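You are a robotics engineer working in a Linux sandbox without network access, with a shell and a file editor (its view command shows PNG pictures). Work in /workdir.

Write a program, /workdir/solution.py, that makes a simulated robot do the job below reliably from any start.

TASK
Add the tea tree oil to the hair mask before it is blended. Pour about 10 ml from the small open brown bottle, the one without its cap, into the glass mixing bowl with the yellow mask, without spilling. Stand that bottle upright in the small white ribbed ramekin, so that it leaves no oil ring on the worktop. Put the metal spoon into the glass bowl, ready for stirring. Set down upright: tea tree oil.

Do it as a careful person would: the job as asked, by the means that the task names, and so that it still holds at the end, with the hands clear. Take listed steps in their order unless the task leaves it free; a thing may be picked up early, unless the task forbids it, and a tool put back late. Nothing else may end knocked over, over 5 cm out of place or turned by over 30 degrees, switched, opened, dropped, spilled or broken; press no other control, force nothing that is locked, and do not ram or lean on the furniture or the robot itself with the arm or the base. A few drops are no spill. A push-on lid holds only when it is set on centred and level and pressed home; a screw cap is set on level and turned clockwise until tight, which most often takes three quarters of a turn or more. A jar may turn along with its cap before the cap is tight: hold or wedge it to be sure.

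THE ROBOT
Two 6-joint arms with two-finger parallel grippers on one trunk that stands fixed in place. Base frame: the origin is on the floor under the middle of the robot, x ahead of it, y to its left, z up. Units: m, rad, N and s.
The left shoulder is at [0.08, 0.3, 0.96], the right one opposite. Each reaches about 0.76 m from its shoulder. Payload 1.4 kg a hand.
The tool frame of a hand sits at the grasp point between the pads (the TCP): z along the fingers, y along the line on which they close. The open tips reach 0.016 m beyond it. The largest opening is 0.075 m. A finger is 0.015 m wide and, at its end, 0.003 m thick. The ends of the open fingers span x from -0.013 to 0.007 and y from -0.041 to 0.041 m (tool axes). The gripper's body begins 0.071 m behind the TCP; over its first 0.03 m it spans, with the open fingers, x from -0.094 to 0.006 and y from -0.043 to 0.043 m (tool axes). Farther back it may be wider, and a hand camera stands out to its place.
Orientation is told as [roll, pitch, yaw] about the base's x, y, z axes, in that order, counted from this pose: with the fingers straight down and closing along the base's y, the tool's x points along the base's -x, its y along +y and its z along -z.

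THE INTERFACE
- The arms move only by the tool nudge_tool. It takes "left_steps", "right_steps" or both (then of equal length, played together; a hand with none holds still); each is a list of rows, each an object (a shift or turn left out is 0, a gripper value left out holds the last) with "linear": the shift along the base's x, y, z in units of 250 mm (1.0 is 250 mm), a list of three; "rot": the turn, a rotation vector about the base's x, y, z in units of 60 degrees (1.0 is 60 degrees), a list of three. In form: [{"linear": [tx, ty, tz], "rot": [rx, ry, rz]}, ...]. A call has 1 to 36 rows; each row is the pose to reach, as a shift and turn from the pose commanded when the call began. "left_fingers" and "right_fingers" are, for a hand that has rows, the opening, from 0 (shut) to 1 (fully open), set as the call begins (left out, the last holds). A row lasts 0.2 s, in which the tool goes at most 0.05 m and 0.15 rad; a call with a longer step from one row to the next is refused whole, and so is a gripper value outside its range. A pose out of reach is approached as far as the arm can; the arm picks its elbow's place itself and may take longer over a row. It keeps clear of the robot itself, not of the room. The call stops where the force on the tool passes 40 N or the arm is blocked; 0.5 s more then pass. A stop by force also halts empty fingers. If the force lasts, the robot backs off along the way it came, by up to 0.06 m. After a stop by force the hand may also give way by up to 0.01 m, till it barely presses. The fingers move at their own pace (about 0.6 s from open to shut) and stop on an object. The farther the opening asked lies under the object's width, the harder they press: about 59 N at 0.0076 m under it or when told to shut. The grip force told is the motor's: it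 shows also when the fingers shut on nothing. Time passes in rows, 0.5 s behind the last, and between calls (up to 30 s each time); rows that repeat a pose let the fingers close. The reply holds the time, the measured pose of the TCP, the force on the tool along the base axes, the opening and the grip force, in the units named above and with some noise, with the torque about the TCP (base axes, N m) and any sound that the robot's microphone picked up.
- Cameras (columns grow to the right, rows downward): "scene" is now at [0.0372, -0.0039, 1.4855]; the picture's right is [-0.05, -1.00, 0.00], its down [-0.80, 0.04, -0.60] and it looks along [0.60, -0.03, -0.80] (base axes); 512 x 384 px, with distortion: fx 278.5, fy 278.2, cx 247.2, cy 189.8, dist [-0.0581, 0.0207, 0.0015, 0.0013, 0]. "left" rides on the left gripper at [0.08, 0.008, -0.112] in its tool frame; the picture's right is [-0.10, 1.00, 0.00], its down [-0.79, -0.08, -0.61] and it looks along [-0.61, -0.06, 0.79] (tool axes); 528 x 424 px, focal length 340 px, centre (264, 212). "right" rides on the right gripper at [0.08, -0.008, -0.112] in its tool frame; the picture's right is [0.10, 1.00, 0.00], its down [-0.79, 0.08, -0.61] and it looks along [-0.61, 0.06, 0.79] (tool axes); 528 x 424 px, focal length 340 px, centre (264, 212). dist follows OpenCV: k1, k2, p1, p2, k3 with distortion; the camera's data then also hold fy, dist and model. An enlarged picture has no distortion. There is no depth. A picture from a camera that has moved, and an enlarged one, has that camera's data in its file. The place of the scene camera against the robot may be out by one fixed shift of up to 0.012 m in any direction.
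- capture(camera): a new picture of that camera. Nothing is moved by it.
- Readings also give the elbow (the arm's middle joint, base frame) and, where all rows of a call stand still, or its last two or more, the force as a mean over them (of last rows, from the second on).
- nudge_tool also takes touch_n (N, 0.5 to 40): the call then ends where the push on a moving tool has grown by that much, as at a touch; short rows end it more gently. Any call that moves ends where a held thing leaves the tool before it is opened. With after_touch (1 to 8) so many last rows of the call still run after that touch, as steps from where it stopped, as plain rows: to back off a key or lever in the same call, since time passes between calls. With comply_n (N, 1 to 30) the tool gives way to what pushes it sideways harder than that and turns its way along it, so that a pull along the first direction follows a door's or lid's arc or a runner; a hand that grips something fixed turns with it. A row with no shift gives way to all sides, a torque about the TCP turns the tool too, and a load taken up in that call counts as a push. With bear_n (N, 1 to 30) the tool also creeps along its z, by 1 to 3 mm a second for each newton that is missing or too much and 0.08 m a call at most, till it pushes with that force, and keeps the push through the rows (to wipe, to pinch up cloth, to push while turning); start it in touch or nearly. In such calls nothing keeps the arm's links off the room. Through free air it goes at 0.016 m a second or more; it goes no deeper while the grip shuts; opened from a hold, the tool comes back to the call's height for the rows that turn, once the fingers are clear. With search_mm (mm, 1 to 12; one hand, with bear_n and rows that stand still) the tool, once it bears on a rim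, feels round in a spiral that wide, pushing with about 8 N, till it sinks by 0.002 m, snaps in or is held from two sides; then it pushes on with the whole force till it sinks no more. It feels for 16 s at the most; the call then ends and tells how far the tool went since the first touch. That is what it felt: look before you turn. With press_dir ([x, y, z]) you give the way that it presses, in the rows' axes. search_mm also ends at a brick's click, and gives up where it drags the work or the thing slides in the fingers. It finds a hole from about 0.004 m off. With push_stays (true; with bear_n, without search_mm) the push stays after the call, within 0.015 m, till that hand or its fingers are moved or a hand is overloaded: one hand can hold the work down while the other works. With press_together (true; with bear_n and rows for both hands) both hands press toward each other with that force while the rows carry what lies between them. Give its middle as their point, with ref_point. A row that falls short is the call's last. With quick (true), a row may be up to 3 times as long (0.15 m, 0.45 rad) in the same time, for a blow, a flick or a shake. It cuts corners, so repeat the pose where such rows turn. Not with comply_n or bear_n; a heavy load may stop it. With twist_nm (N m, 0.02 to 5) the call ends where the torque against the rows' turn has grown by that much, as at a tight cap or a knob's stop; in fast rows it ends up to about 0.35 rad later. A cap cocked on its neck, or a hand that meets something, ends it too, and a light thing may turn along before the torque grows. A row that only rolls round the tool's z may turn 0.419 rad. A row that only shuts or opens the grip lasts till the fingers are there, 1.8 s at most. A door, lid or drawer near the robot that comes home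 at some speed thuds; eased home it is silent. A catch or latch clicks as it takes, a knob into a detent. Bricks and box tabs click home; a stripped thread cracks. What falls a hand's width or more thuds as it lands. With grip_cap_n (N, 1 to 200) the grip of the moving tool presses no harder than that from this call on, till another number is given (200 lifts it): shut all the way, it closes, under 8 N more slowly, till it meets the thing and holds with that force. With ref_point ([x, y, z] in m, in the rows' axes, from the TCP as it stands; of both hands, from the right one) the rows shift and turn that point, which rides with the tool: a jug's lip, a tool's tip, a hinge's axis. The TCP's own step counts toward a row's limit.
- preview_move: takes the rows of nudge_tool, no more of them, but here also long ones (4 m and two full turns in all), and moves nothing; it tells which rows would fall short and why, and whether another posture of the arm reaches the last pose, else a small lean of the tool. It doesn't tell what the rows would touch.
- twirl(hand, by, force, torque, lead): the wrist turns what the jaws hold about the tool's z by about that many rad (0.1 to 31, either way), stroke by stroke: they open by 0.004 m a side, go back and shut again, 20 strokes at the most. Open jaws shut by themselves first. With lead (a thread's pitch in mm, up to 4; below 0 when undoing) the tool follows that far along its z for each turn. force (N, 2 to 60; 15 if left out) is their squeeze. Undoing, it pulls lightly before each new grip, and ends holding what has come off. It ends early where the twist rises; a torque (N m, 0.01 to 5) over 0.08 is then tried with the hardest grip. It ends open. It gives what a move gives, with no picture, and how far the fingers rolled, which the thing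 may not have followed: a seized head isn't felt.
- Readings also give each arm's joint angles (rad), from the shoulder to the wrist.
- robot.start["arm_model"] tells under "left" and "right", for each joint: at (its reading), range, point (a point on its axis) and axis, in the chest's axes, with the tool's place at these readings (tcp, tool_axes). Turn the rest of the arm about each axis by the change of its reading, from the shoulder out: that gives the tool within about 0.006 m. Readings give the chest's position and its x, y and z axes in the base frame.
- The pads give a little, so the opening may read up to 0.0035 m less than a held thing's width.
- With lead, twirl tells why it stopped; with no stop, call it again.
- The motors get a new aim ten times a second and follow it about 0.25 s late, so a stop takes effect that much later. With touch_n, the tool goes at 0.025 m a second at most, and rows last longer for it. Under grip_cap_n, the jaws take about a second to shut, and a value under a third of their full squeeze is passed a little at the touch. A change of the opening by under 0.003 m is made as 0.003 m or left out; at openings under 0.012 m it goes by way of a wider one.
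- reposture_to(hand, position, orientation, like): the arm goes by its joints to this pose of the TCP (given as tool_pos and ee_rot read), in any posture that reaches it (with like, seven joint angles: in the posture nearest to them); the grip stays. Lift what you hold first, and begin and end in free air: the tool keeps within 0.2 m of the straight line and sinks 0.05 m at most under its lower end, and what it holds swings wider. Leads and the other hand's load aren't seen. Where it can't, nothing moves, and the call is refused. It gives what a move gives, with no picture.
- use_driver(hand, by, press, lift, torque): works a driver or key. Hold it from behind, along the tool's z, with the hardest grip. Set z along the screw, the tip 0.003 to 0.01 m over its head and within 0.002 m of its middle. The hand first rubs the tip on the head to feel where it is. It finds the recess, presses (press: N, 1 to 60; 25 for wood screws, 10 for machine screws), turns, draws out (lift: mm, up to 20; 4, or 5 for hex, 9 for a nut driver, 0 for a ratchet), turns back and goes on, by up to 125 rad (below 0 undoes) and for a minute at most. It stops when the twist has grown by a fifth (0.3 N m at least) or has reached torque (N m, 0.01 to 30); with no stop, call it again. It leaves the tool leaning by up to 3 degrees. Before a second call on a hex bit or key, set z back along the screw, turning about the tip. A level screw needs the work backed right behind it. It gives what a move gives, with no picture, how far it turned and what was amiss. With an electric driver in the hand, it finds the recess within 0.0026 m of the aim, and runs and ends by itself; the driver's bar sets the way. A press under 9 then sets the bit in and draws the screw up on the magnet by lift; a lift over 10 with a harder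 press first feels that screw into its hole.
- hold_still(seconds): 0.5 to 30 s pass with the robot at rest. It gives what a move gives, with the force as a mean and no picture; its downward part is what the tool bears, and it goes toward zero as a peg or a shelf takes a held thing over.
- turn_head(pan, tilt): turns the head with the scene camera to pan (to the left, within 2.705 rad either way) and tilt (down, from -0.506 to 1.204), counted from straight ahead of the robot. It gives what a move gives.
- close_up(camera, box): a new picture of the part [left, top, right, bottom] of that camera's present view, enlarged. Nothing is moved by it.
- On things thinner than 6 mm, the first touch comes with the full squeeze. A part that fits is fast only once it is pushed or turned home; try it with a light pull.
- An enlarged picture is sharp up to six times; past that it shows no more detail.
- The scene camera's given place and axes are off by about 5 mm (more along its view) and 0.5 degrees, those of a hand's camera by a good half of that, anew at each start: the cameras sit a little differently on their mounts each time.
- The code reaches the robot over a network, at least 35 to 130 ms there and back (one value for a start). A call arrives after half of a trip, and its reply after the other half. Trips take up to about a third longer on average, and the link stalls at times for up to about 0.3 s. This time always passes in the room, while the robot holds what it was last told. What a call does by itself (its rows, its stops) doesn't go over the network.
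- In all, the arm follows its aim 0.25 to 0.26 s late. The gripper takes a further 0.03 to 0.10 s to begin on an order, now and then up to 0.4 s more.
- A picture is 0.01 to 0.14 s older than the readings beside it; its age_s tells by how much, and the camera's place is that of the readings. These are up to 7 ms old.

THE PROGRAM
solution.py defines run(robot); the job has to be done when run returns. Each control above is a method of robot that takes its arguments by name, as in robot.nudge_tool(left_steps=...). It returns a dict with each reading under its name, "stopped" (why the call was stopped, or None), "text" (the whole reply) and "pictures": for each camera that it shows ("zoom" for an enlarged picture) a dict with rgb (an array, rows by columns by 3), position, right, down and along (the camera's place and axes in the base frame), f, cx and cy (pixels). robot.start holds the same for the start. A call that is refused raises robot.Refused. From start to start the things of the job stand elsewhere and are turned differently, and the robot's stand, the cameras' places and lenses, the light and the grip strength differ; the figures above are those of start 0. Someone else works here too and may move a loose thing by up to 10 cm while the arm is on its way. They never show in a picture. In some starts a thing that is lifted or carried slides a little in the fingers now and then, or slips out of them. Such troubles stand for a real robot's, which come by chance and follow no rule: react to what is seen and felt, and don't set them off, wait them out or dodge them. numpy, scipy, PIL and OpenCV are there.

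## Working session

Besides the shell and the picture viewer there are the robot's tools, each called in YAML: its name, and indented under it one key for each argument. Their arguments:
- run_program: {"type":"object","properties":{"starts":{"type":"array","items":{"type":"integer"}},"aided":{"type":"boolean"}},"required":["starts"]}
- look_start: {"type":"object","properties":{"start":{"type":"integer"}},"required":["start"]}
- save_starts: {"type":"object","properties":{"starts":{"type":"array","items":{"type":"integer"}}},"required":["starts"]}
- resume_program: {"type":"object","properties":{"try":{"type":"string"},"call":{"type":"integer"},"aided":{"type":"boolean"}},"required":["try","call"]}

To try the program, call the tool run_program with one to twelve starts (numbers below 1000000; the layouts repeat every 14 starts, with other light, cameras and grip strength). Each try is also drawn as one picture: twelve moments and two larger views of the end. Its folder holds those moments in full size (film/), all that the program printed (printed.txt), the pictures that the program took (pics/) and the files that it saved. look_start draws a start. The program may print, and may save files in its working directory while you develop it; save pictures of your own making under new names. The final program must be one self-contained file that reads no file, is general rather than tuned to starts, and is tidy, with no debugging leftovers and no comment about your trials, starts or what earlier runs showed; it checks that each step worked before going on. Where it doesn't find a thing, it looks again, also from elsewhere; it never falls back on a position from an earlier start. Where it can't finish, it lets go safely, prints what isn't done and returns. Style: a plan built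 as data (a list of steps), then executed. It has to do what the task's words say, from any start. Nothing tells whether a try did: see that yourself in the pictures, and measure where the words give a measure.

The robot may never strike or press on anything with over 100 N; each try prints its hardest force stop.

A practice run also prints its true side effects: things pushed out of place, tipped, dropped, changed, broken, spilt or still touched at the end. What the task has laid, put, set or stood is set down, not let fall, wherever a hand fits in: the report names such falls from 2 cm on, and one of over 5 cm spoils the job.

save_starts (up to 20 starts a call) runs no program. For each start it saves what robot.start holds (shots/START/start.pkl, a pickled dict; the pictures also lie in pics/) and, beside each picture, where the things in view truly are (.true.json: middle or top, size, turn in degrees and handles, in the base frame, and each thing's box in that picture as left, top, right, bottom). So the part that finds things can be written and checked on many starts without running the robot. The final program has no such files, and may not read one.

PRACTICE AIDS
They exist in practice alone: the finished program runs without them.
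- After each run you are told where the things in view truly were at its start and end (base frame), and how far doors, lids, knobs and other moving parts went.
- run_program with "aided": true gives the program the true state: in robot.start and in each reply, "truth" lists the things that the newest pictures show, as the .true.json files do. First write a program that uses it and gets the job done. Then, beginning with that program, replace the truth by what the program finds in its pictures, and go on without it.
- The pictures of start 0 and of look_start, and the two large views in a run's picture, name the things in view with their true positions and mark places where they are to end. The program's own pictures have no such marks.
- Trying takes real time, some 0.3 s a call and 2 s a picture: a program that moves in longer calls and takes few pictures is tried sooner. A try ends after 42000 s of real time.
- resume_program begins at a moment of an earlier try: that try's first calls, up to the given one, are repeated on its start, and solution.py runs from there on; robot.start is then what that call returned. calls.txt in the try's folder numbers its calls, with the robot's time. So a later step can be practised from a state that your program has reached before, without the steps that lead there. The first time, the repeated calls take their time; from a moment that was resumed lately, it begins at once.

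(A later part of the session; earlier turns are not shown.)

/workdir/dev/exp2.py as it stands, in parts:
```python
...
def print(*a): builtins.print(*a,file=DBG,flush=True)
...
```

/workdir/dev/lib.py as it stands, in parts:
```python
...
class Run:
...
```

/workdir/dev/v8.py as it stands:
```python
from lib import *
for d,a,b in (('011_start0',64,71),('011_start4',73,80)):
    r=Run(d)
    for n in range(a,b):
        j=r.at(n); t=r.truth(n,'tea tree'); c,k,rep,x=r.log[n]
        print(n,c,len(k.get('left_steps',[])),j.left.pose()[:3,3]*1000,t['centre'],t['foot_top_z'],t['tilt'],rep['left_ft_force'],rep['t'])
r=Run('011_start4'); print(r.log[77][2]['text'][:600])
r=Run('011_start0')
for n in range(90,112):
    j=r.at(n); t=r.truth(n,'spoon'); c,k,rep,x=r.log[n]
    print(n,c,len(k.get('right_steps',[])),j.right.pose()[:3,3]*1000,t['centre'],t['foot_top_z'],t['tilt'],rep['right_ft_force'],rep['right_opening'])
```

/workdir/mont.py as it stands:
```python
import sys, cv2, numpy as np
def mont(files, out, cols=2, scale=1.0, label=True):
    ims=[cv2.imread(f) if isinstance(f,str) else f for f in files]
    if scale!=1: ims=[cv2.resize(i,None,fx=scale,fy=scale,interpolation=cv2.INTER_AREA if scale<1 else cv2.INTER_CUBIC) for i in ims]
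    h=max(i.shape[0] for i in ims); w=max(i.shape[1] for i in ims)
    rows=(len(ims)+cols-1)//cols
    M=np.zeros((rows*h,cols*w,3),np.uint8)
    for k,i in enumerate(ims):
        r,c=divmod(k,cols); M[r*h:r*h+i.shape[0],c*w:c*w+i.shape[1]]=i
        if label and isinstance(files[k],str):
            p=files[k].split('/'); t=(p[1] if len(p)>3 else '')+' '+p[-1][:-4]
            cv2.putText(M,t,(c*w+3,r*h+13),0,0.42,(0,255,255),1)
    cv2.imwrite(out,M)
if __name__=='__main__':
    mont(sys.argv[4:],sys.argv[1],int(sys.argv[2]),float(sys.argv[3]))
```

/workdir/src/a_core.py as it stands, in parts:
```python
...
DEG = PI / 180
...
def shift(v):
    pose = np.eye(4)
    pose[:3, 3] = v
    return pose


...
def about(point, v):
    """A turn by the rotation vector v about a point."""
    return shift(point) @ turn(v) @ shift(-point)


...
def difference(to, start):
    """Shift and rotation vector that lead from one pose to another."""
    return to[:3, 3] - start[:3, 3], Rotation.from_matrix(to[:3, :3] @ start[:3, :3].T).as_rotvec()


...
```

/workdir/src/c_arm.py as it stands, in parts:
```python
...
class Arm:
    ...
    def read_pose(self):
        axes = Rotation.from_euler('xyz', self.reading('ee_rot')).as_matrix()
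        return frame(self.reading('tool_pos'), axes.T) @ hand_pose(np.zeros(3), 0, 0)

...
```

View /workdir/tmp/a.png

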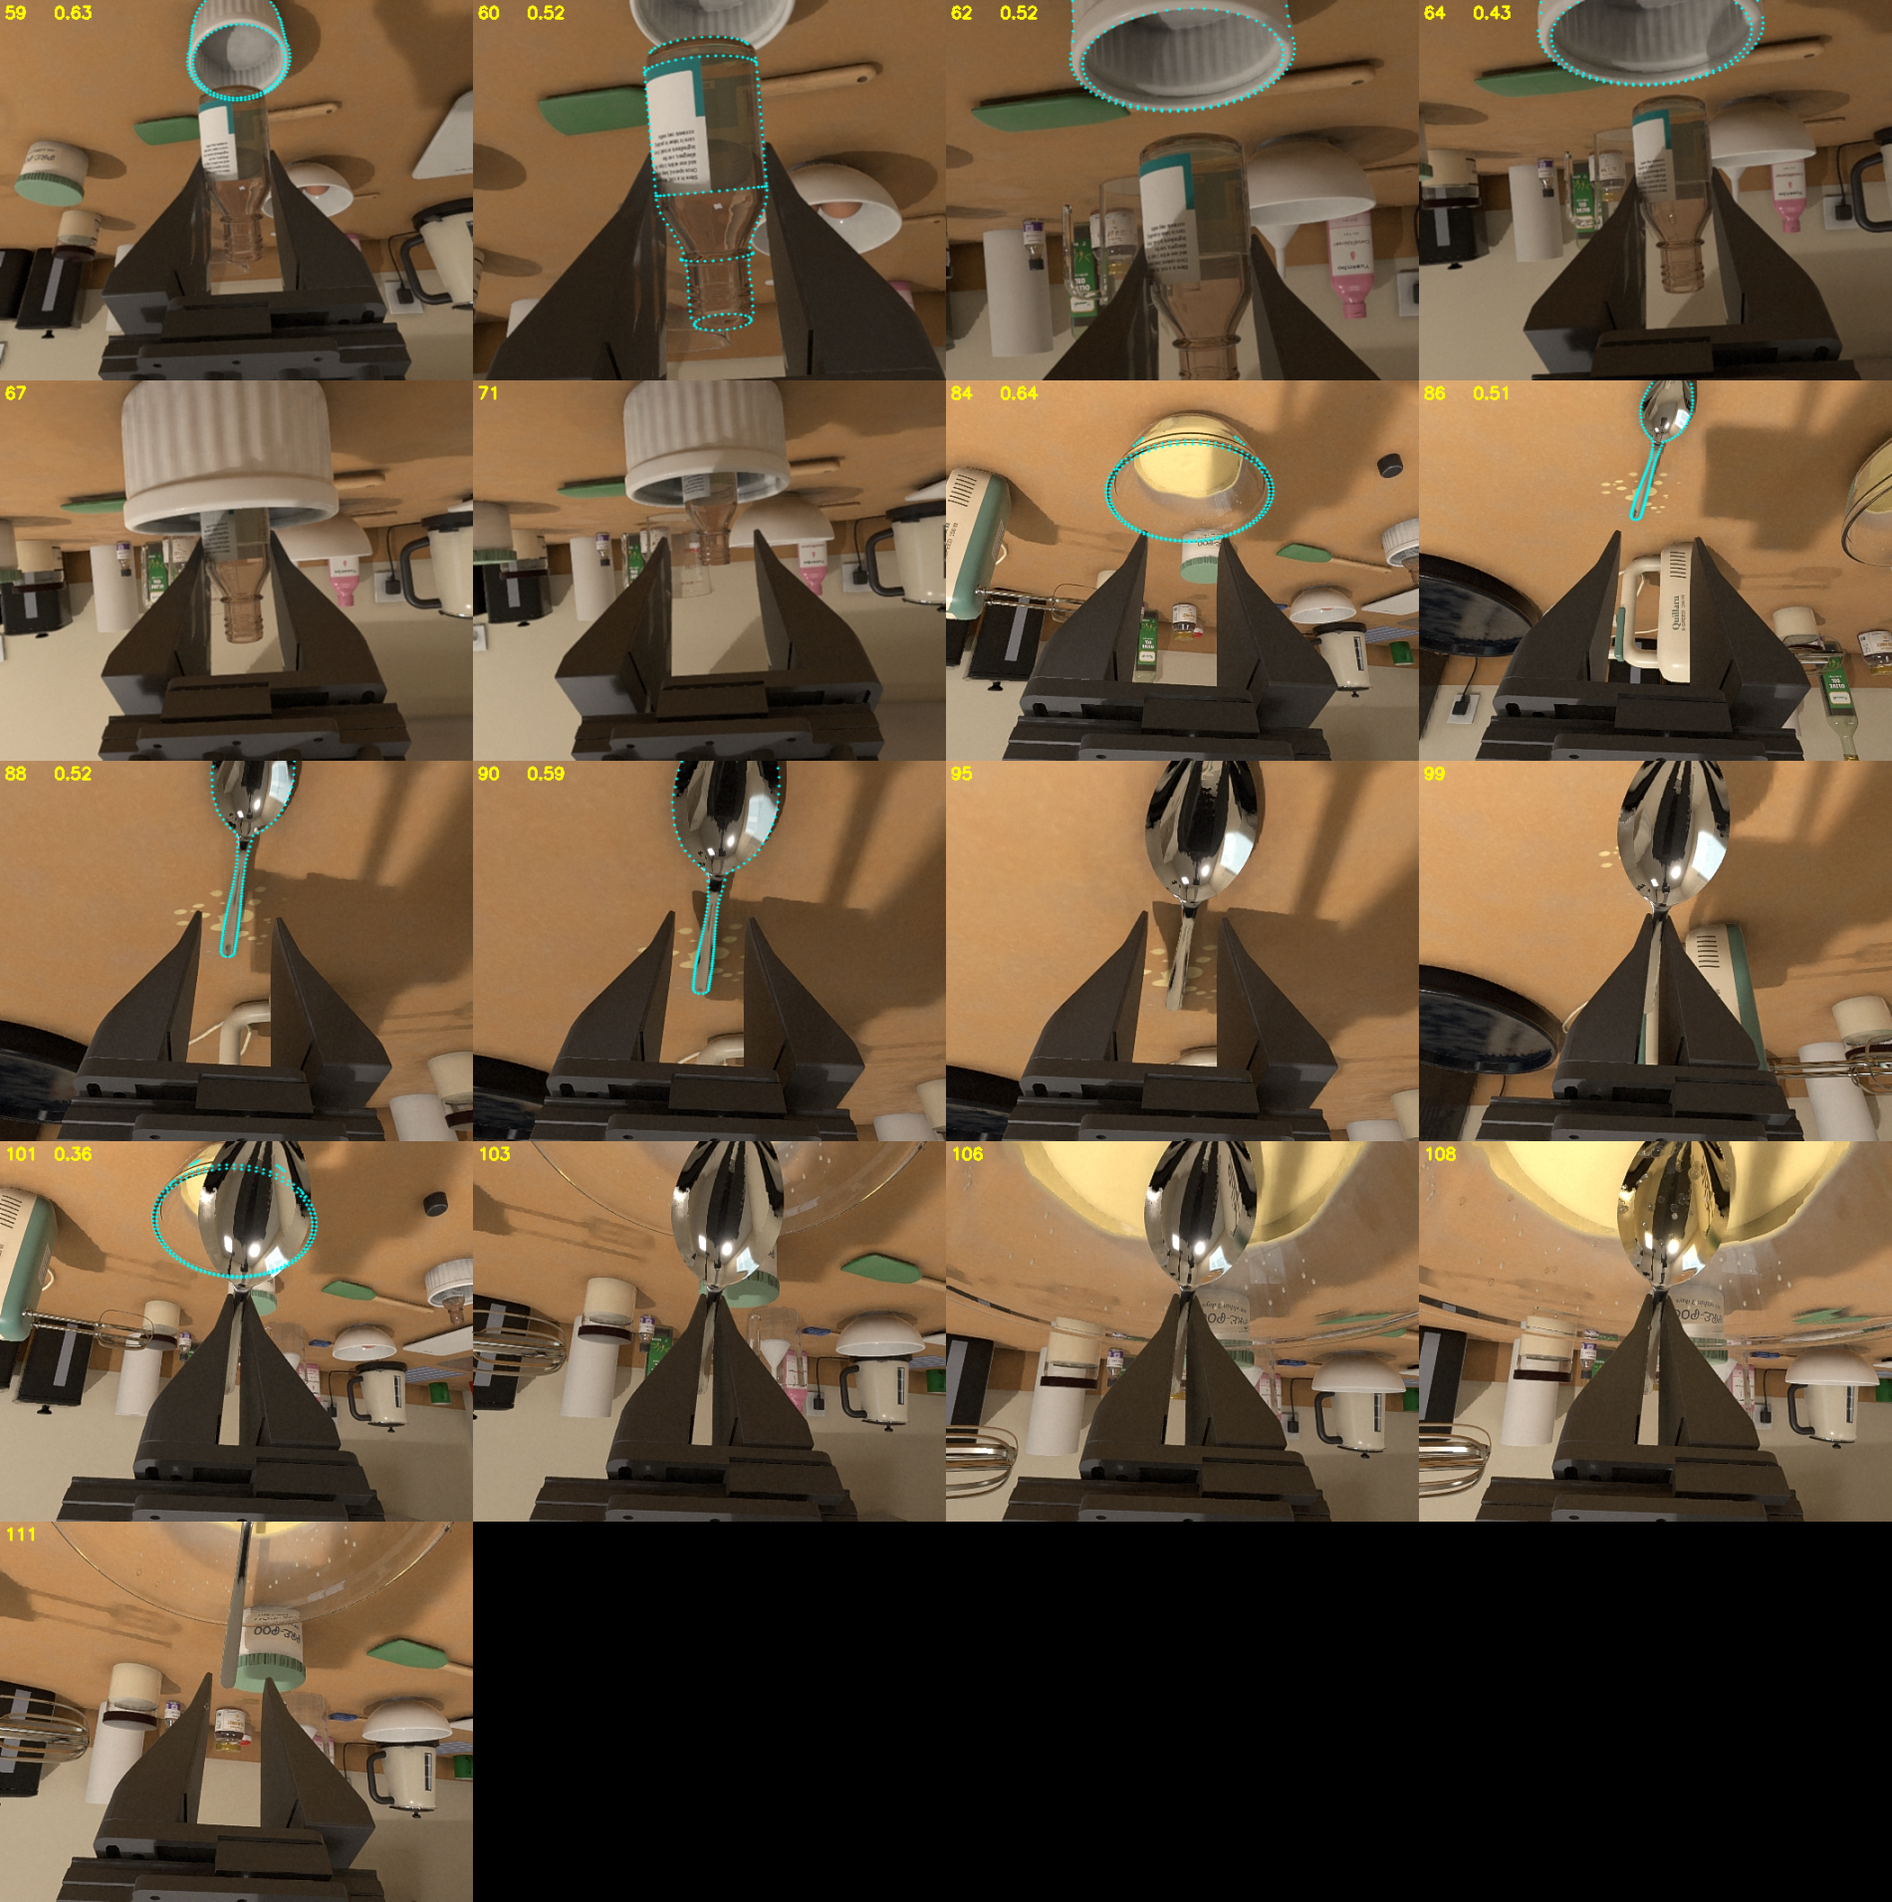

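```bash
cd /workdir; sed -i "s/rep\['left_ft_force'\],rep\['t'\]/rep.get('left_ft_force'),rep.get('t')/; s/rep\['right_ft_force'\],rep\['right_opening'\]/rep.get('right_ft_force'),rep.get('right_opening')/" dev/v8.py; python3 dev/v8.py
```

```text
64 close_up 0 [ 520.402  277.774 1008.061] [0.545, 0.29, 1.01] [0.97, 1.05] 0 None None
65 nudge_tool 10 [530.217 274.103 965.275] [0.557, 0.286, 0.968] [0.927, 1.008] 1 [-3.8, 1.2, 0.9] 146.1
66 nudge_tool 3 [526.943 273.677 959.21 ] [0.553, 0.286, 0.962] [0.921, 1.002] 0 [-1.3, 0.4, 0.0] 147.3
67 capture 0 [526.943 273.677 959.21 ] [0.553, 0.286, 0.961] [0.921, 1.002] 0 None None
68 nudge_tool 11 [526.57  273.711 945.698] [0.554, 0.285, 0.948] [0.908, 0.988] 0 [-0.3, 1.0, 1.9] 150.2
69 nudge_tool 8 [527.098 273.498 946.067] [0.554, 0.285, 0.948] [0.908, 0.988] 0 [-1.2, 1.3, 1.7] 152.6
70 nudge_tool 9 [489.643 274.939 981.658] [0.554, 0.285, 0.948] [0.908, 0.988] 0 [5.3, 1.1, 1.1] 155.0
73 close_up 0 [ 543.714  290.682 1011.581] [0.551, 0.299, 1.011] [0.971, 1.052] 2 None None
74 nudge_tool 10 [554.767 287.11  967.737] [0.564, 0.296, 0.968] [0.927, 1.008] 1 [0.5, 1.0, 2.0] 183.3
75 nudge_tool 3 [550.944 287.642 958.771] [0.56, 0.296, 0.959] [0.918, 0.999] 1 [0.3, 0.0, 1.5] 184.4
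76 capture 0 [550.944 287.642 958.771] [0.56, 0.296, 0.958] [0.918, 0.999] 1 None None
77 nudge_tool 11 [549.32  288.255 956.078] [0.558, 0.296, 0.956] [0.915, 0.996] 2 [-0.9, 0.0, 0.1] 185.9
78 nudge_tool 8 [549.235 287.454 956.567] [0.556, 0.296, 0.948] [0.908, 0.988] 0 [-0.1, 0.8, -0.2] 188.3
79 nudge_tool 9 [514.601 288.294 997.383] [0.556, 0.296, 0.948] [0.908, 0.988] 0 [4.7, 0.0, 1.0] 190.7
t: 185.9
left_tool_pos: [0.5489, 0.2949, 0.9618]
left_ee_rot: [0.03, -0.957, -0.014]
left_ft_force: [-0.9, 0.0, 0.1]
left_torque: [-0.03, 0.0, -0.01]
left_opening: 0.031
left_gripper_force: 34.9
left_joint angles: [0.023, 0.227, 0.0, 1.911, 0.049, 1.606, 0.005]
left_elbow: [0.1389, 0.298, 1.2171]
right_tool_pos: [0.2592, -0.5991, 1.1313]
right_ee_rot: [-0.003, -0.712, -0.967]
right_ft_force: [0.6, 0.4, -0.3]
right_torque: [0.0, 0.03, -0.01]
right_opening: 0.075
right_gripper_force: 0.0
right_joint angles: [-0.986, -0.028, 0.0, 1.351, 1.107, 1.562, -0.014]
right_elbow: [0.0668, -0.3107, 1.2241]
90 close_up 0 [ 498.38  -374.527  935.227] [0.513, -0.382, 0.909] [0.9, 0.918] 0 None None
91 nudge_tool 4 [ 494.404 -372.882  916.054] [0.513, -0.382, 0.909] [0.9, 0.918] 0 [1.9, -1.1, -0.2] 0.035
92 nudge_tool 3 [ 494.419 -372.687  917.839] [0.513, -0.382, 0.909] [0.9, 0.918] 0 [5.5, -2.2, 0.7] 0.035
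93 nudge_tool 2 [ 494.377 -372.096  923.448] [0.513, -0.382, 0.909] [0.9, 0.918] 0 [3.6, -0.6, -1.0] 0.035
94 nudge_tool 10 [ 494.36  -372.892  921.848] [0.513, -0.382, 0.909] [0.9, 0.918] 0 [1.6, 1.6, 0.2] 0.035
95 capture 0 [ 494.36  -372.892  921.848] [0.513, -0.382, 0.909] [0.9, 0.918] 0 None None
96 nudge_tool 8 [ 494.224 -372.187  919.848] [0.513, -0.383, 0.909] [0.899, 0.919] 4 [1.0, -0.4, 0.5] 0.0053
97 nudge_tool 5 [ 493.258 -372.325  936.561] [0.511, -0.382, 0.926] [0.915, 0.936] 4 [-3.1, 0.8, -2.4] 0.0053
98 nudge_tool 8 [ 494.506 -372.435 1028.819] [0.513, -0.382, 1.02] [1.001, 1.038] 7 [-8.1, 0.8, -5.9] 0.0053
99 capture 0 [ 494.506 -372.435 1028.819] [0.513, -0.382, 1.02] [1.001, 1.038] 7 None None
100 nudge_tool 17 [ 394.422 -169.765 1126.947] [0.414, -0.166, 1.121] [1.081, 1.162] 19 [4.1, -0.1, 1.0] 0.0053
101 capture 0 [ 394.422 -169.765 1126.947] [0.414, -0.166, 1.121] [1.081, 1.162] 19 None None
102 nudge_tool 15 [ 548.869 -107.912 1046.113] [0.572, -0.106, 1.043] [0.994, 1.092] 25 [-7.9, -3.0, -4.3] 0.0053
103 capture 0 [ 548.869 -107.912 1046.113] [0.572, -0.106, 1.043] [0.994, 1.092] 25 None None
104 nudge_tool 11 [ 557.057 -103.189  970.513] [0.581, -0.102, 0.966] [0.918, 1.015] 25 [3.3, 0.9, 1.1] 0.0053
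105 nudge_tool 2 [ 555.949 -103.493  970.008] [0.58, -0.102, 0.966] [0.917, 1.015] 25 [5.7, 1.6, 1.7] 0.0053
106 capture 0 [ 555.949 -103.493  970.008] [0.58, -0.102, 0.966] [0.917, 1.015] 25 None None
107 nudge_tool 6 [ 558.43  -102.201  966.929] [0.583, -0.101, 0.964] [0.912, 1.016] 27 [5.6, 1.7, 3.6] 0.0053
108 capture 0 [ 558.43  -102.201  966.929] [0.583, -0.101, 0.964] [0.912, 1.016] 27 None None
109 nudge_tool 8 [ 555.471 -103.526  961.067] [0.572, -0.106, 0.957] [0.896, 1.018] 34 [1.9, 1.4, -0.1] 0.0253
110 nudge_tool 12 [ 550.639 -106.123 1042.741] [0.572, -0.106, 0.957] [0.896, 1.018] 34 [-12.0, -4.3, -6.7] 0.0253
111 capture 0 [ 550.639 -106.123 1042.741] [0.572, -0.106, 0.957] [0.896, 1.018] 34 None None
```

```bash
cd /workdir; cat > dev/v9.py <<'E'
from lib import *
np.set_printoptions(precision=1,suppress=True,linewidth=170)
r=Run(sys.argv[1]); side=sys.argv[2]
j=r.job; a=getattr(j,side); cmd=a.read_pose()
for n,(c,k,rep,x) in enumerate(r.log):
    j.link.state.update(rep)
    if c=='nudge_tool' and side+'_steps' in k:
        row=k[side+'_steps'][-1]; mv=np.array(row.get('linear',[0,0,0]))*0.25; rot=np.array(row.get('rot',[0,0,0]))*60*DEG
        cmd=shift(mv)@about(cmd[:3,3],rot)@cmd
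        if rep['stopped']: print('STOP'); cmd=a.read_pose()
        d,rr=difference(a.read_pose(),cmd)
        print(n,'rows %2d'%len(k[side+'_steps']),'move %-22s'%(mv*1000),'rot %3.0f'%(np.linalg.norm(rot)/DEG),'lag %-18s %-18s'%(d*1000,rr/DEG),rep[side+'_ft_force'])
    elif c=='hold_still':
        d,rr=difference(a.read_pose(),cmd); print(n,'hold',' '*35,'lag %-18s %-18s'%(d*1000,rr/DEG))
E
python3 dev/v9.py 011_start0 left | sed -n 1,60p; python3 dev/v9.py 011_start0 right | grep -v hold
```

```text
1 rows 11 move [ -0.    0.  137.7]    rot   4 lag [ 0.4 -0.3 -3.3]   [ 0.1  0.7 -0.1]   [-1.0, -1.1, -1.8]
2 rows 26 move [-47.7 300.4 111.7]    rot  67 lag [ 0.5 -2.1 -6. ]   [-1.   0.8 -0.4]   [-1.1, -2.2, -5.1]
13 rows  8 move [0. 0. 0.]             rot   0 lag [ 0.4 -1.2 -4.5]   [-0.7  0.7 -0.2]   [-0.7, 0.5, -0.7]
14 rows 29 move [ 243.1 -319.3 -100.5] rot  62 lag [-1.3  1.4  3.9]   [ 0.1 -0.5  0.4]   [-3.9, 0.8, -1.1]
16 rows 22 move [ -72.8 -300.1   71.7] rot  43 lag [ 0.6  1.  -3.3]   [0.3 0.6 0.3]      [3.3, -3.3, 3.8]
18 rows 10 move [ 88.8  77.7 -52. ]    rot  14 lag [-3.7 -0.9  0.6]   [ 0.1  0.1 -0.4]   [-10.5, 5.9, -6.8]
20 rows  7 move [ -8.  -12.6 -14.9]    rot   9 lag [ 0.8  1.2 -6.6]   [0.6 0.7 0.2]      [1.3, -0.1, 0.9]
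22 rows 10 move [-11.5  -2.1 -36.2]    rot  14 lag [ 1.6  1.  -5. ]   [0.2 0.7 0.1]      [4.6, -2.5, 1.3]
24 rows  6 move [ 30.2 -16.7 -33.1]    rot   2 lag [-2.3  2.9 -0.4]   [0.1 0.4 0.4]      [-6.8, 4.7, -1.2]
25 rows  2 move [ 3.9 -1.9 -4.6]       rot   0 lag [-2.5  2.8 -0.9]   [-0.1  0.3  0.4]   [-8.3, 5.1, -0.3]
27 rows  2 move [-0.1  0.5 -1.1]       rot   0 lag [-2.5  2.1  0.4]   [-0.1  0.2  0.1]   [-2.6, 1.3, -0.3]
28 rows  8 move [0. 0. 0.]             rot   0 lag [-1.6  1.9  1.7]   [-0.2  0.1  0.1]   [-2.8, 2.7, 0.1]
29 rows  5 move [-0.5  0.3 20.2]       rot   0 lag [ -2.3   2.  -12.1] [0.6 1.4 0.2]      [-1.0, 0.3, -3.2]
30 rows  9 move [-2.6  1.5 98. ]       rot   0 lag [  0.2   1.1 -12.5] [0.5 1.3 0.2]      [-0.6, 0.9, -2.8]
32 rows 32 move [-129.4  -21.1   16.4] rot  70 lag [-0.1  0.4 -2. ]   [ 0.9 -0.1  0.5]   [0.1, -0.3, 0.0]
33 hold                                     lag [ 0.1  0.5 -2. ]   [ 0.9 -0.1  0.5]  
35 rows 26 move [ 147.1 -119.2  -48.5] rot  57 lag [-1.9  2.5  0.4]   [-0.2  0.8 -0. ]   [2.9, -3.4, 1.6]
37 rows 17 move [ 4.9 -1.6  0.8]       rot  25 lag [  0.8   0.3 -15.1] [ 0.9  1.9 -0.2]   [6.6, -5.6, 2.0]
38 rows  9 move [-3.1  2.5 17.7]       rot   4 lag [  1.1   0.2 -16.2] [ 0.9  1.4 -0.2]   [6.0, -6.8, 1.9]
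39 hold                                     lag [  0.9   0.1 -16.4] [ 0.9  1.4 -0.2]  
40 rows 14 move [-2.6 -0.5 -4.2]       rot  27 lag [ -1.4  -1.7 -13.5] [ 1.5  0.8 -0.2]   [4.9, -5.9, 1.6]
41 hold                                     lag [ -1.3  -1.6 -13.5] [ 1.5  0.8 -0.2]  
42 rows  3 move [-0.6  0.6 23.7]       rot   0 lag [-2.2 -0.3  0.3]   [ 0.1 -0.4 -0.2]   [-5.3, 5.1, -4.9]
43 rows 26 move [-142.9  121.2   -2.1] rot  59 lag [ 0.1 -0.9 -7.6]   [1.1 0.5 0.2]      [8.1, -1.8, 4.1]
44 hold                                     lag [ 0.3 -0.7 -7.8]   [1.1 0.5 0.2]     
46 rows 26 move [ 144.2 -121.   -30.2] rot  58 lag [-2.2  3.3 -3.2]   [ 0.3  1.2 -0.1]   [-5.7, 7.2, -3.1]
48 rows 19 move [ 5.  -3.3  1. ]       rot  27 lag [  0.2   0.6 -15.1] [1.  1.5 0.1]      [6.8, -6.6, 1.5]
49 rows  8 move [-2.9  2.9 14.1]       rot   3 lag [  1.3  -0.4 -14.5] [ 0.8  1.8 -0.2]   [6.3, -6.5, 1.1]
50 hold                                     lag [  1.2  -0.4 -14.6] [ 0.8  1.8 -0.2]  
51 rows 15 move [-3.1  0.  -8.3]       rot  29 lag [ -0.3  -1.9 -13.6] [1.3 1.  0. ]      [9.7, -10.1, 2.6]
52 hold                                     lag [ -0.6  -1.7 -13.7] [ 1.4  1.1 -0. ]  
53 rows  3 move [-0.7  0.7 25.6]       rot   0 lag [-1.8 -0.8 -0.9]   [ 0.2 -0.1 -0. ]   [-5.8, 6.4, -4.1]
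54 rows 26 move [-143.   121.1   -1.1] rot  59 lag [ 2.5 -2.3 -6.6]   [ 0.9 -0.1  0.2]   [4.3, -0.7, 0.4]
55 hold                                     lag [ 2.5 -2.2 -6.6]   [ 0.9 -0.1  0.2]  
57 rows 36 move [ 69.9 276.7  31. ]    rot 100 lag [-0.2 -2.5 -2.8]   [-0.3  0.4 -0.6]   [-2.1, -0.8, -4.1]
58 rows  2 move [-0.1  1.9  0.4]       rot   1 lag [-0.2 -1.7 -2.2]   [ 0.   0.3 -0.6]   [-6.4, 0.0, -6.8]
61 rows 18 move [  9.1   1.  -51. ]    rot  29 lag [-0.9 -0.6 -6.4]   [ 0.2  1.5 -0.2]   [3.3, -0.6, 1.3]
63 rows  8 move [ 58.3  -4.2 -25.3]    rot   1 lag [-5.7  0.7 -6.3]   [0.2 1.4 0.1]      [-4.3, 0.8, -3.4]
65 rows 10 move [  7.4  -4.  -50.3]    rot   0 lag [-1.6  1.   1.1]   [0.3 0.3 0.1]      [-3.8, 1.2, 0.9]
66 rows  3 move [-4.1 -0.3 -7.5]       rot   1 lag [-0.4  0.9  2.3]   [ 0.2 -0.1  0. ]   [-1.3, 0.4, 0.0]
68 rows 11 move [  0.6  -0.  -15.2]    rot   0 lag [-0.8  0.9  3.8]   [0.2 0.  0.1]      [-0.3, 1.0, 1.9]
69 rows  8 move [0. 0. 0.]             rot   0 lag [-0.3  0.7  4.2]   [ 0.2 -0.1 -0. ]   [-1.2, 1.3, 1.7]
70 rows  9 move [-41.6   1.4  40. ]    rot   0 lag [ 2.4  0.2 -0.2]   [ 0.2 -0.1 -0. ]   [5.3, 1.1, 1.1]
72 rows  5 move [-2.   0.1 46. ]       rot   0 lag [-0.   1.  -8.7]   [0.2 0.8 0.1]      [0.1, -0.5, -2.8]
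73 rows 30 move [-240.8  329.3  105.4] rot  61 lag [ 0.7 -0.1 -2.4]   [-0.1  0.2 -0.1]   [-0.8, -2.2, -3.7]
3 rows 11 move [ -0.    0.  137.1]    rot   4 lag [ 0.   0.2 -3. ]   [-0.1  0.7 -0. ]   [-0.1, -0.2, -1.8]
4 rows 26 move [ -46.5 -298.3  111.4] rot  66 lag [-0.2  2.1 -4.7]   [0.9 0.7 0.1]      [0.1, 1.6, -3.1]
82 rows  8 move [0. 0. 0.]             rot   0 lag [ 0.1  1.1 -1. ]   [0.2 0.2 0.1]      [-0.4, 1.0, -2.0]
83 rows 31 move [140.9 419.7 -23.5]    rot  77 lag [ 0.5 -2.2  0.3]   [ 0.1 -0.1 -0.5]   [3.1, 0.7, 3.8]
85 rows 14 move [  20.5 -186.9  -40.3] rot  30 lag [-0.1  2.2  2.9]   [ 0.1 -0.4  0.2]   [1.6, -0.6, 3.0]
87 rows 13 move [ 71.8 -12.1 -89.5]    rot  12 lag [-0.8  1.5  1.5]   [ 0.1 -0.3  0.5]   [-9.0, 1.5, -3.5]
89 rows  6 move [  4.4   0.2 -42.7]    rot   1 lag [0.8 0.6 3.3]      [ 0.2 -0.3  0.4]   [2.5, -0.4, 1.3]
91 rows  4 move [ -3.4   2.2 -13.2]    rot   1 lag [ 0.5 -0.  -2.7]   [0.3 0.5 0.1]      [1.9, -1.1, -0.2]
92 rows  3 move [0.3 0.6 6. ]          rot   1 lag [ 0.2 -0.5 -6.9]   [ 0.2  1.  -0.3]   [5.5, -2.2, 0.7]
93 rows  2 move [0.3 0.4 4.2]          rot   1 lag [-0.2 -0.3 -5.5]   [ 0.1  0.7 -0.4]   [3.6, -0.6, -1.0]
STOP
94 rows 10 move [  0.2  -0.  -14. ]    rot   0 lag [0. 0. 0.]         [0. 0. 0.]         [1.6, 1.6, 0.2]
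96 rows  8 move [0. 0. 0.]             rot   0 lag [-0.1  0.7 -2. ]   [-0.   0.1  0.3]   [1.0, -0.4, 0.5]
97 rows  5 move [-0.3  0.  20. ]       rot   0 lag [-1.   0.6 -5.3]   [0.1 0.4 0.3]      [-3.1, 0.8, -2.4]
98 rows  8 move [-1.2  0.2 86.1]       rot   4 lag [0.2 0.5 0.8]      [-0.1 -0.7  0.3]   [-8.1, 0.8, -5.9]
100 rows 17 move [-99.8 202.4 101.7]    rot  41 lag [ 1.2  0.2 -3.4]   [-0.1  0.5 -0. ]   [4.1, -0.1, 1.0]
102 rows 15 move [161.9  65.  -83.5]    rot   6 lag [-3.6 -3.  -0.1]   [-0.1  0.2  0.1]   [-7.9, -3.0, -4.3]
104 rows 11 move [  5.5   3.5 -75. ]    rot   0 lag [-0.2 -1.5 -0.6]   [-0.2  0.3  0.2]   [3.3, 0.9, 1.1]
105 rows  2 move [-3.4 -1.5  0.4]       rot   0 lag [ 2.2 -0.3 -1.5]   [-0.1 -0.1  0.4]   [5.7, 1.6, 1.7]
107 rows  6 move [ -2.2  -1.1 -14. ]    rot   0 lag [6.9 2.2 9.5]      [ 0.7 -2.3  0.4]   [5.6, 1.7, 3.6]
109 rows  8 move [0. 0. 0.]             rot   0 lag [4.  0.9 3.6]      [ 0.4 -1.6  0.4]   [1.9, 1.4, -0.1]
110 rows 12 move [-2.6 -1.5 81.6]       rot   2 lag [ 1.  -0.6  3.6]   [ 0.1 -0.9  0.6]   [-12.0, -4.3, -6.7]
112 rows 36 move [-275.1 -486.5   84.8] rot  75 lag [4.  0.7 0.1]      [-0.8 -0.1  0.8]   [2.9, -2.0, 4.0]
113 rows  5 move [-22.3  -5.8   1.5]    rot   3 lag [ 1.9  1.5 -0.7]   [-0.4  0.2  0.7]   [1.5, -1.9, 3.2]
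```

```bash
cd /workdir; ls; wc -l src/*.py dev/*.py; cat build.sh; cat src/a_core.py src/b_vision.py
```

```text
build.sh
dev
mont.py
pics
runs
shots
solution.py
src
start0
tmp
    84 src/a_core.py
   208 src/b_vision.py
   273 src/c_arm.py
    70 src/d_survey.py
    46 src/e_oil.py
   381 src/f_job.py
    59 dev/base.py
    19 dev/data.py
   145 dev/exp1.py
   136 dev/exp2.py
    58 dev/lib.py
    90 dev/motion.py
     3 dev/see.py
    27 dev/t1.py
    17 dev/t10.py
    21 dev/t11.py
    18 dev/t12.py
    18 dev/t13.py
    19 dev/t2.py
    25 dev/t3.py
    30 dev/t4.py
    11 dev/t5.py
     9 dev/t6.py
    17 dev/t7.py
    10 dev/t8.py
    10 dev/t9.py
    67 dev/tail.py
    16 dev/u1.py
    36 dev/u10.py
    43 dev/u11.py
    18 dev/u12.py
    38 dev/u13.py
    21 dev/u2.py
    19 dev/u3.py
    15 dev/u4.py
    14 dev/u5.py
     9 dev/u6.py
     7 dev/u7.py
    36 dev/u8.py
    16 dev/u9.py
     8 dev/v1.py
    22 dev/v2.py
    13 dev/v3.py
    10 dev/v4.py
    54 dev/v5.py
     9 dev/v6.py
     9 dev/v7.py
    11 dev/v8.py
    14 dev/v9.py
   157 dev/vision.py
  2466 total
cd /workdir
python3 - "$@" <<'P'
import glob,sys
s='\n\n\n'.join(open(f).read().strip('\n') for f in sorted(glob.glob('src/*.py')))+'\n'
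if 'clean' not in sys.argv: s+=open('dev/tail.py').read()
open('solution.py','w').write(s); compile(s,'s','exec'); print(len(s.split('\n')),'lines')
P
"""Pours about 10 ml of tea tree oil into the hair mask, stands the bottle in the ramekin
and lays the spoon in the bowl.

Things are found by fitting their outlines to pictures: first in the scene camera, then, at every
approach, in the camera of the hand that works on them. Poses are 4x4 matrices in the base frame.
"""
import collections
import itertools

import cv2
import numpy as np
from scipy import ndimage, optimize, spatial
from scipy.spatial.transform import Rotation

PI = np.pi
DEG = PI / 180
X, Y, UP = np.eye(3)
WORKTOP = 0.90
SAFE_HEIGHT = WORKTOP + 0.105


# ---------------------------------------------------------------- geometry

def unit(v):
    return np.asarray(v, float) / np.linalg.norm(v)


def shift(v):
    pose = np.eye(4)
    pose[:3, 3] = v
    return pose


def turn(v):
    pose = np.eye(4)
    pose[:3, :3] = cv2.Rodrigues(np.asarray(v, float))[0]
    return pose


def frame(origin, axes):
    pose = shift(origin)
    pose[:3, :3] = Rotation.from_matrix(np.transpose(axes)).as_matrix()
    return pose


def about(point, v):
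    """A turn by the rotation vector v about a point."""
    return shift(point) @ turn(v) @ shift(-point)


inv = np.linalg.inv


def place(pose, points):
    return np.asarray(points) @ pose[:3, :3].T + pose[:3, 3]


def difference(to, start):
    """Shift and rotation vector that lead from one pose to another."""
    return to[:3, 3] - start[:3, 3], Rotation.from_matrix(to[:3, :3] @ start[:3, :3].T).as_rotvec()


def blend(start, to, share):
    move, rot = difference(to, start)
    return shift(move * share) @ about(start[:3, 3], rot * share) @ start


def heading_of(v):
    return np.arctan2(v[1], v[0])


def direction(heading):
    return np.array([np.cos(heading), np.sin(heading), 0])


def tilt_of(pose):
    return np.arccos(np.clip(pose[2, 2], -1, 1))


def hand_pose(point, heading, lean):
    """The tool at a point, its fingers leaning from straight down toward a heading."""
    return shift(point) @ turn(UP * heading) @ turn(-Y * lean) @ np.diag([-1.0, 1, -1, 1])


# ---------------------------------------------------------------- pictures and outlines

class Picture:
    """An undistorted picture with its camera pose."""

    def __init__(self, data, correction=np.eye(4)):
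        self.rgb = np.asarray(data['rgb'])
        self.pose = correction @ frame(data['position'], [data['right'], data['down'], data['along']])
        self.f = float(data['f'])
        self.centre = np.array([data['cx'], data['cy']], float) - 0.5
        self.size = np.array(self.rgb.shape[1::-1])
        self.fields = {}

    @property
    def eye(self):
        return self.pose[:3, 3]

    def depth(self, points):
        return (points - self.eye) @ self.pose[:3, 2]

    def project(self, points):
        d = (points - self.eye) @ self.pose[:3, :3]
        return self.centre + self.f * d[..., :2] / np.maximum(d[..., 2:], 1e-3)

    def ray(self, pixel):
        return self.pose[:3, :3] @ np.r_[(pixel - self.centre) / self.f, 1]

    def shows(self, points):
        pixels = self.project(points)
        return ((pixels >= 0) & (pixels <= self.size - 1)).all(-1)

    def colours(self, points):
        u, v = np.moveaxis(self.project(points), -1, 0)
        return np.stack([ndimage.map_coordinates(self.rgb[..., k], [v, u], float, 1, 'nearest') for k in range(3)], -1)

    def edges(self, blur):
        """Edge directions as doubled-angle vectors, of a length near 1 on any clear edge."""
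        if blur not in self.fields:
            image = cv2.GaussianBlur(np.log(self.rgb.astype(np.float32) + 20), (0, 0), 1.0)
            gx, gy = cv2.Sobel(image, -1, 1, 0) / 8, cv2.Sobel(image, -1, 0, 1) / 8
            xx, yy, xy = (gx * gx).sum(2), (gy * gy).sum(2), (gx * gy).sum(2)
            grain = max(6 * np.median(xx + yy), 0.02 ** 2)
            field = np.dstack([xx - yy, 2 * xy]) / (xx + yy + grain)[..., None]
            field *= np.minimum((xx + yy) / grain / 30, 1)[..., None] ** 0.12
            self.fields[blur] = cv2.GaussianBlur(field, (0, 0), blur) if blur > 1 else field
        return self.fields[blur]

    def marks(self, outline):
        """Pixels of an outline, and its weighted normals there as doubled-angle vectors."""
        points, tangents, weights = outline
        pixels = self.project(points)
        t = self.project(points + 1e-4 * tangents) - pixels
        t /= np.linalg.norm(t, axis=1, keepdims=True) + 1e-12
        normals = np.stack([t[:, 1] ** 2 - t[:, 0] ** 2, -2 * t[:, 0] * t[:, 1]], 1)
        return pixels, normals * (weights / weights.sum())[:, None]

    def score(self, outline, blur=1.0):
        """About the share of an outline that lies on edges."""
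        pixels, normals = self.marks(outline)
        field = self.edges(blur)
        return sum(ndimage.map_coordinates(field[..., k], pixels.T[::-1], order=1) @ normals[:, k] for k in (0, 1))

    def slide(self, outline, reach):
        """The best score of an outline that is shifted by up to `reach` pixels, and that shift."""
        pixels, normals = self.marks(outline)
        field, r = self.edges(2.0), int(reach)
        total = np.zeros((2 * r + 1, 2 * r + 1), np.float32)
        for (u, v), normal in zip(np.round(pixels).astype(int).tolist(), normals.astype(np.float32)):
            u0, u1 = max(u - r, 0), min(u + r + 1, self.size[0])
            v0, v1 = max(v - r, 0), min(v + r + 1, self.size[1])
            if u0 < u1 and v0 < v1:
                total[v0 - v + r:v1 - v + r, u0 - u + r:u1 - u + r] += field[v0:v1, u0:u1] @ normal
        row, column = np.unravel_index(total.argmax(), total.shape)
        return float(total[row, column]), np.array([column - r, row - r], float)


class Round:
    """A round thing with its origin in its foot. The side is a list of (height, radius); a ring is
    (height, radius, first angle, last angle, weight), with the angle 0 facing the eye."""

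    def __init__(self, name, side, rings, spacing, errors):
        self.name, self.errors = name, errors
        heights, radii = np.transpose(side)
        run = np.r_[0, np.cumsum(np.hypot(np.diff(heights), np.diff(radii)))]
        at = np.arange(spacing / 2, run[-1], spacing)
        (z0, self.z, z1), (r0, self.r, r1) = (np.interp(at + [[-5e-4], [0], [5e-4]], run, v) for v in (heights, radii))
        self.slope = (r1 - r0) / np.maximum(z1 - z0, 1e-5)
        self.rings = np.array([(z, r, angle, weight) for z, r, first, last, weight in rings
                               for angle in np.linspace(first, last, max(3, int(r * (last - first) / spacing)))])
        self.height = self.rings[:, 0].max()
        self.middle = UP * self.height / 2
        self.extent = max(self.rings[:, 1].max(), self.height / 2)
        shell = np.r_[np.c_[self.z, self.r][::2], np.unique(self.rings[:, :2], axis=0)]
        self.surface = np.array([(r * np.cos(a), r * np.sin(a), z) for z, r in shell
                                 for a in np.arange(0, 2 * PI, 0.006 / r)])

    def outline(self, pose, eye):
        foot, axis = pose[:3, 3], pose[:3, 2]
        high = (eye - foot) @ axis
        front = eye - foot - high * axis
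        across = unit(np.cross(axis, front))
        facing = (self.r + self.slope * (high - self.z)) / np.linalg.norm(front)
        grazing = np.arccos(np.clip(facing, -1, 1))
        z, r, angle, weight = self.rings.T
        out = np.r_[grazing, -grazing, angle][:, None]
        out = np.cos(out) * unit(front) + np.sin(out) * across
        sides = 2 * len(self.z)
        points = foot + np.r_[self.z, self.z, z][:, None] * axis + np.r_[self.r, self.r, r][:, None] * out
        tangents = np.r_[axis + out[:sides] * np.tile(self.slope, 2)[:, None], np.cross(axis, out[sides:])]
        return points, tangents, np.r_[np.tile(np.abs(facing) < 1, 2), weight]

    def level(self, pose):
        return shift(place(pose, self.middle) - self.middle)

    def turn_axes(self, pose, eye):
        """The two axes about which it can lean: the first shows as a roll in the picture."""
        across = unit(np.cross(pose[:3, 2], eye - pose[:3, 3]))
        return np.array([np.cross(across, pose[:3, 2]), across])


class Spoon:
    """A spoon with its origin on the worktop under its middle and x toward its head. Its edge is a
    list of (x, half width, height) in mm."""

    def __init__(self, edge, spacing):
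        self.name, self.errors = 'spoon', (0.004, PI, 5 * DEG)
        edge = np.array(edge) / 1000
        ring = np.r_[edge, edge[::-1] * [1, -1, 1]]
        run = np.r_[0, np.cumsum(np.linalg.norm(np.diff(ring, axis=0), axis=1))]
        at = np.arange(spacing / 2, run[-1], spacing)
        before, self.surface, after = (np.transpose([np.interp(at + d, run, v) for v in ring.T]) for d in (-2e-3, 0, 2e-3))
        self.tangents = (after - before) / 4e-3
        self.weights = 1 + 2 * np.abs(self.tangents[:, 1])
        self.edge, self.middle, self.extent = edge, UP * 0.01, 0.09

    def spine(self, x):
        return np.array([x, 0, np.interp(x, self.edge[:, 0], self.edge[:, 2])])

    def outline(self, pose, eye):
        return place(pose, self.surface), self.tangents @ pose[:3, :3].T, self.weights

    def level(self, pose):
        return shift(pose[:3, 3]) @ turn(UP * heading_of(pose[:3, 0]))

    def turn_axes(self, pose, eye):
        """The axes of its heading and of its pitch."""
        return np.array([pose[:3, 2], pose[:3, 1]])


BOTTLE = Round('bottle',
               [(0.003, 0.016), (0.006, 0.0162), (0.043, 0.0162), (0.047, 0.0151), (0.051, 0.0127), (0.058, 0.0096),
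                (0.060, 0.0107), (0.0622, 0.0091), (0.068, 0.0091), (0.070, 0.0094), (0.079, 0.0092)],
               [(0.0798, 0.0085, -PI, PI, 0.7), (0.0004, 0.0143, -1.3, 1.3, 1.0), (0.0598, 0.0107, -1.4, 1.4, 0.5),
                (0.0408, 0.0164, -1.3, 1.3, 0.8), (0.0059, 0.0164, -1.3, 1.3, 0.6)],
               0.002, (0.002, 0.5 * DEG, 2.5 * DEG))
BOWL = Round('bowl', [(0.03, 0.063), (0.05, 0.0745), (0.068, 0.0805)],
             [(0.074, 0.0842, -PI, PI, 1.0), (0.074, 0.0807, -PI, PI, 1.0)], 0.006, (0.004, 1.5 * DEG, 3 * DEG))
RAMEKIN = Round('ramekin', [(0.003, 0.0416), (0.038, 0.0436)],
                [(0.0445, 0.045, 1.2, 2 * PI - 1.2, 1.0), (0.0455, 0.0405, -PI, PI, 0.6),
                 (0.001, 0.0406, -1.3, 1.3, 1.0)], 0.004, (0.002, DEG, DEG))
SPOON = Spoon([(-94.5, 0, 3), (-93, 3.5, 3), (-89, 6, 2.5), (-75, 6, 2.5), (-55, 5.7, 4), (-30, 4.6, 8), (-5, 3.1, 12),
               (15, 2.5, 14.5), (26, 3.3, 16), (32, 4.5, 12.5), (36, 10, 12), (43, 15.8, 12), (52, 19, 11.5),
               (62, 19.8, 11.5), (73, 17.5, 12.5), (83, 13.5, 12.5), (90, 8.6, 12), (93.5, 3.2, 12), (94.5, 0, 12)], 0.003)


def slide_fit(picture, model, pose, reach):
    """Score and pose after the best shift across the view by up to `reach`."""
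    middle = place(pose, model.middle)
    depth = picture.depth(middle)
    score, pixels = picture.slide(model.outline(pose, picture.eye), min(reach * picture.f / max(depth, 0.02), 150))
    return score, shift(picture.eye + picture.ray(picture.project(middle) + pixels) * depth - middle) @ pose


def ranked(results):
    return sorted(results, key=lambda result: -result[0])


def polish_fit(picture, model, pose, free_turns):
    """The nearby pose whose outline lies best on the edges, with its score."""
    for blur in (2.0, 1.0):
        middle = place(pose, model.middle)
        view = unit(middle - picture.eye)
        across = unit(np.cross(view, picture.pose[:3, 1]))
        pixel = picture.depth(middle) / picture.f
        moves = pixel * np.array([across, np.cross(view, across), view * picture.depth(middle) / model.extent])
        turns = (pixel / model.extent * model.turn_axes(pose, picture.eye) * [[1], [2]])[:free_turns]

        def moved(x):
            return shift(x[:3] @ moves) @ about(middle, x[3:] @ turns) @ pose

        start = np.zeros(3 + free_turns)
        best = optimize.minimize(lambda x: -picture.score(model.outline(moved(x), picture.eye), blur), start,
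                                 method='Nelder-Mead', options=dict(
                                     initial_simplex=np.vstack([start, np.eye(len(start)) * blur]), xatol=0.05, fatol=1e-3))
        pose = moved(best.x)
    return -best.fun, pose


def fit(picture, model, guess, reach, scales=(1.0,), rolls=(0.0,), pitches=(0.0,), free_turns=2):
    """Score and pose of a thing near the guess; `scales` are tried on its distance from the eye."""
    middle = place(guess, model.middle)
    axes = model.turn_axes(guess, picture.eye)
    guesses = [shift((middle - picture.eye) * (scale - 1)) @ about(middle, [roll, pitch] @ axes) @ guess
               for scale, roll, pitch in itertools.product(scales, rolls, pitches)]
    rough = ranked(slide_fit(picture, model, pose, reach) for pose in guesses)
    return ranked(polish_fit(picture, model, pose, free_turns) for _, pose in rough[:3])[0]
```

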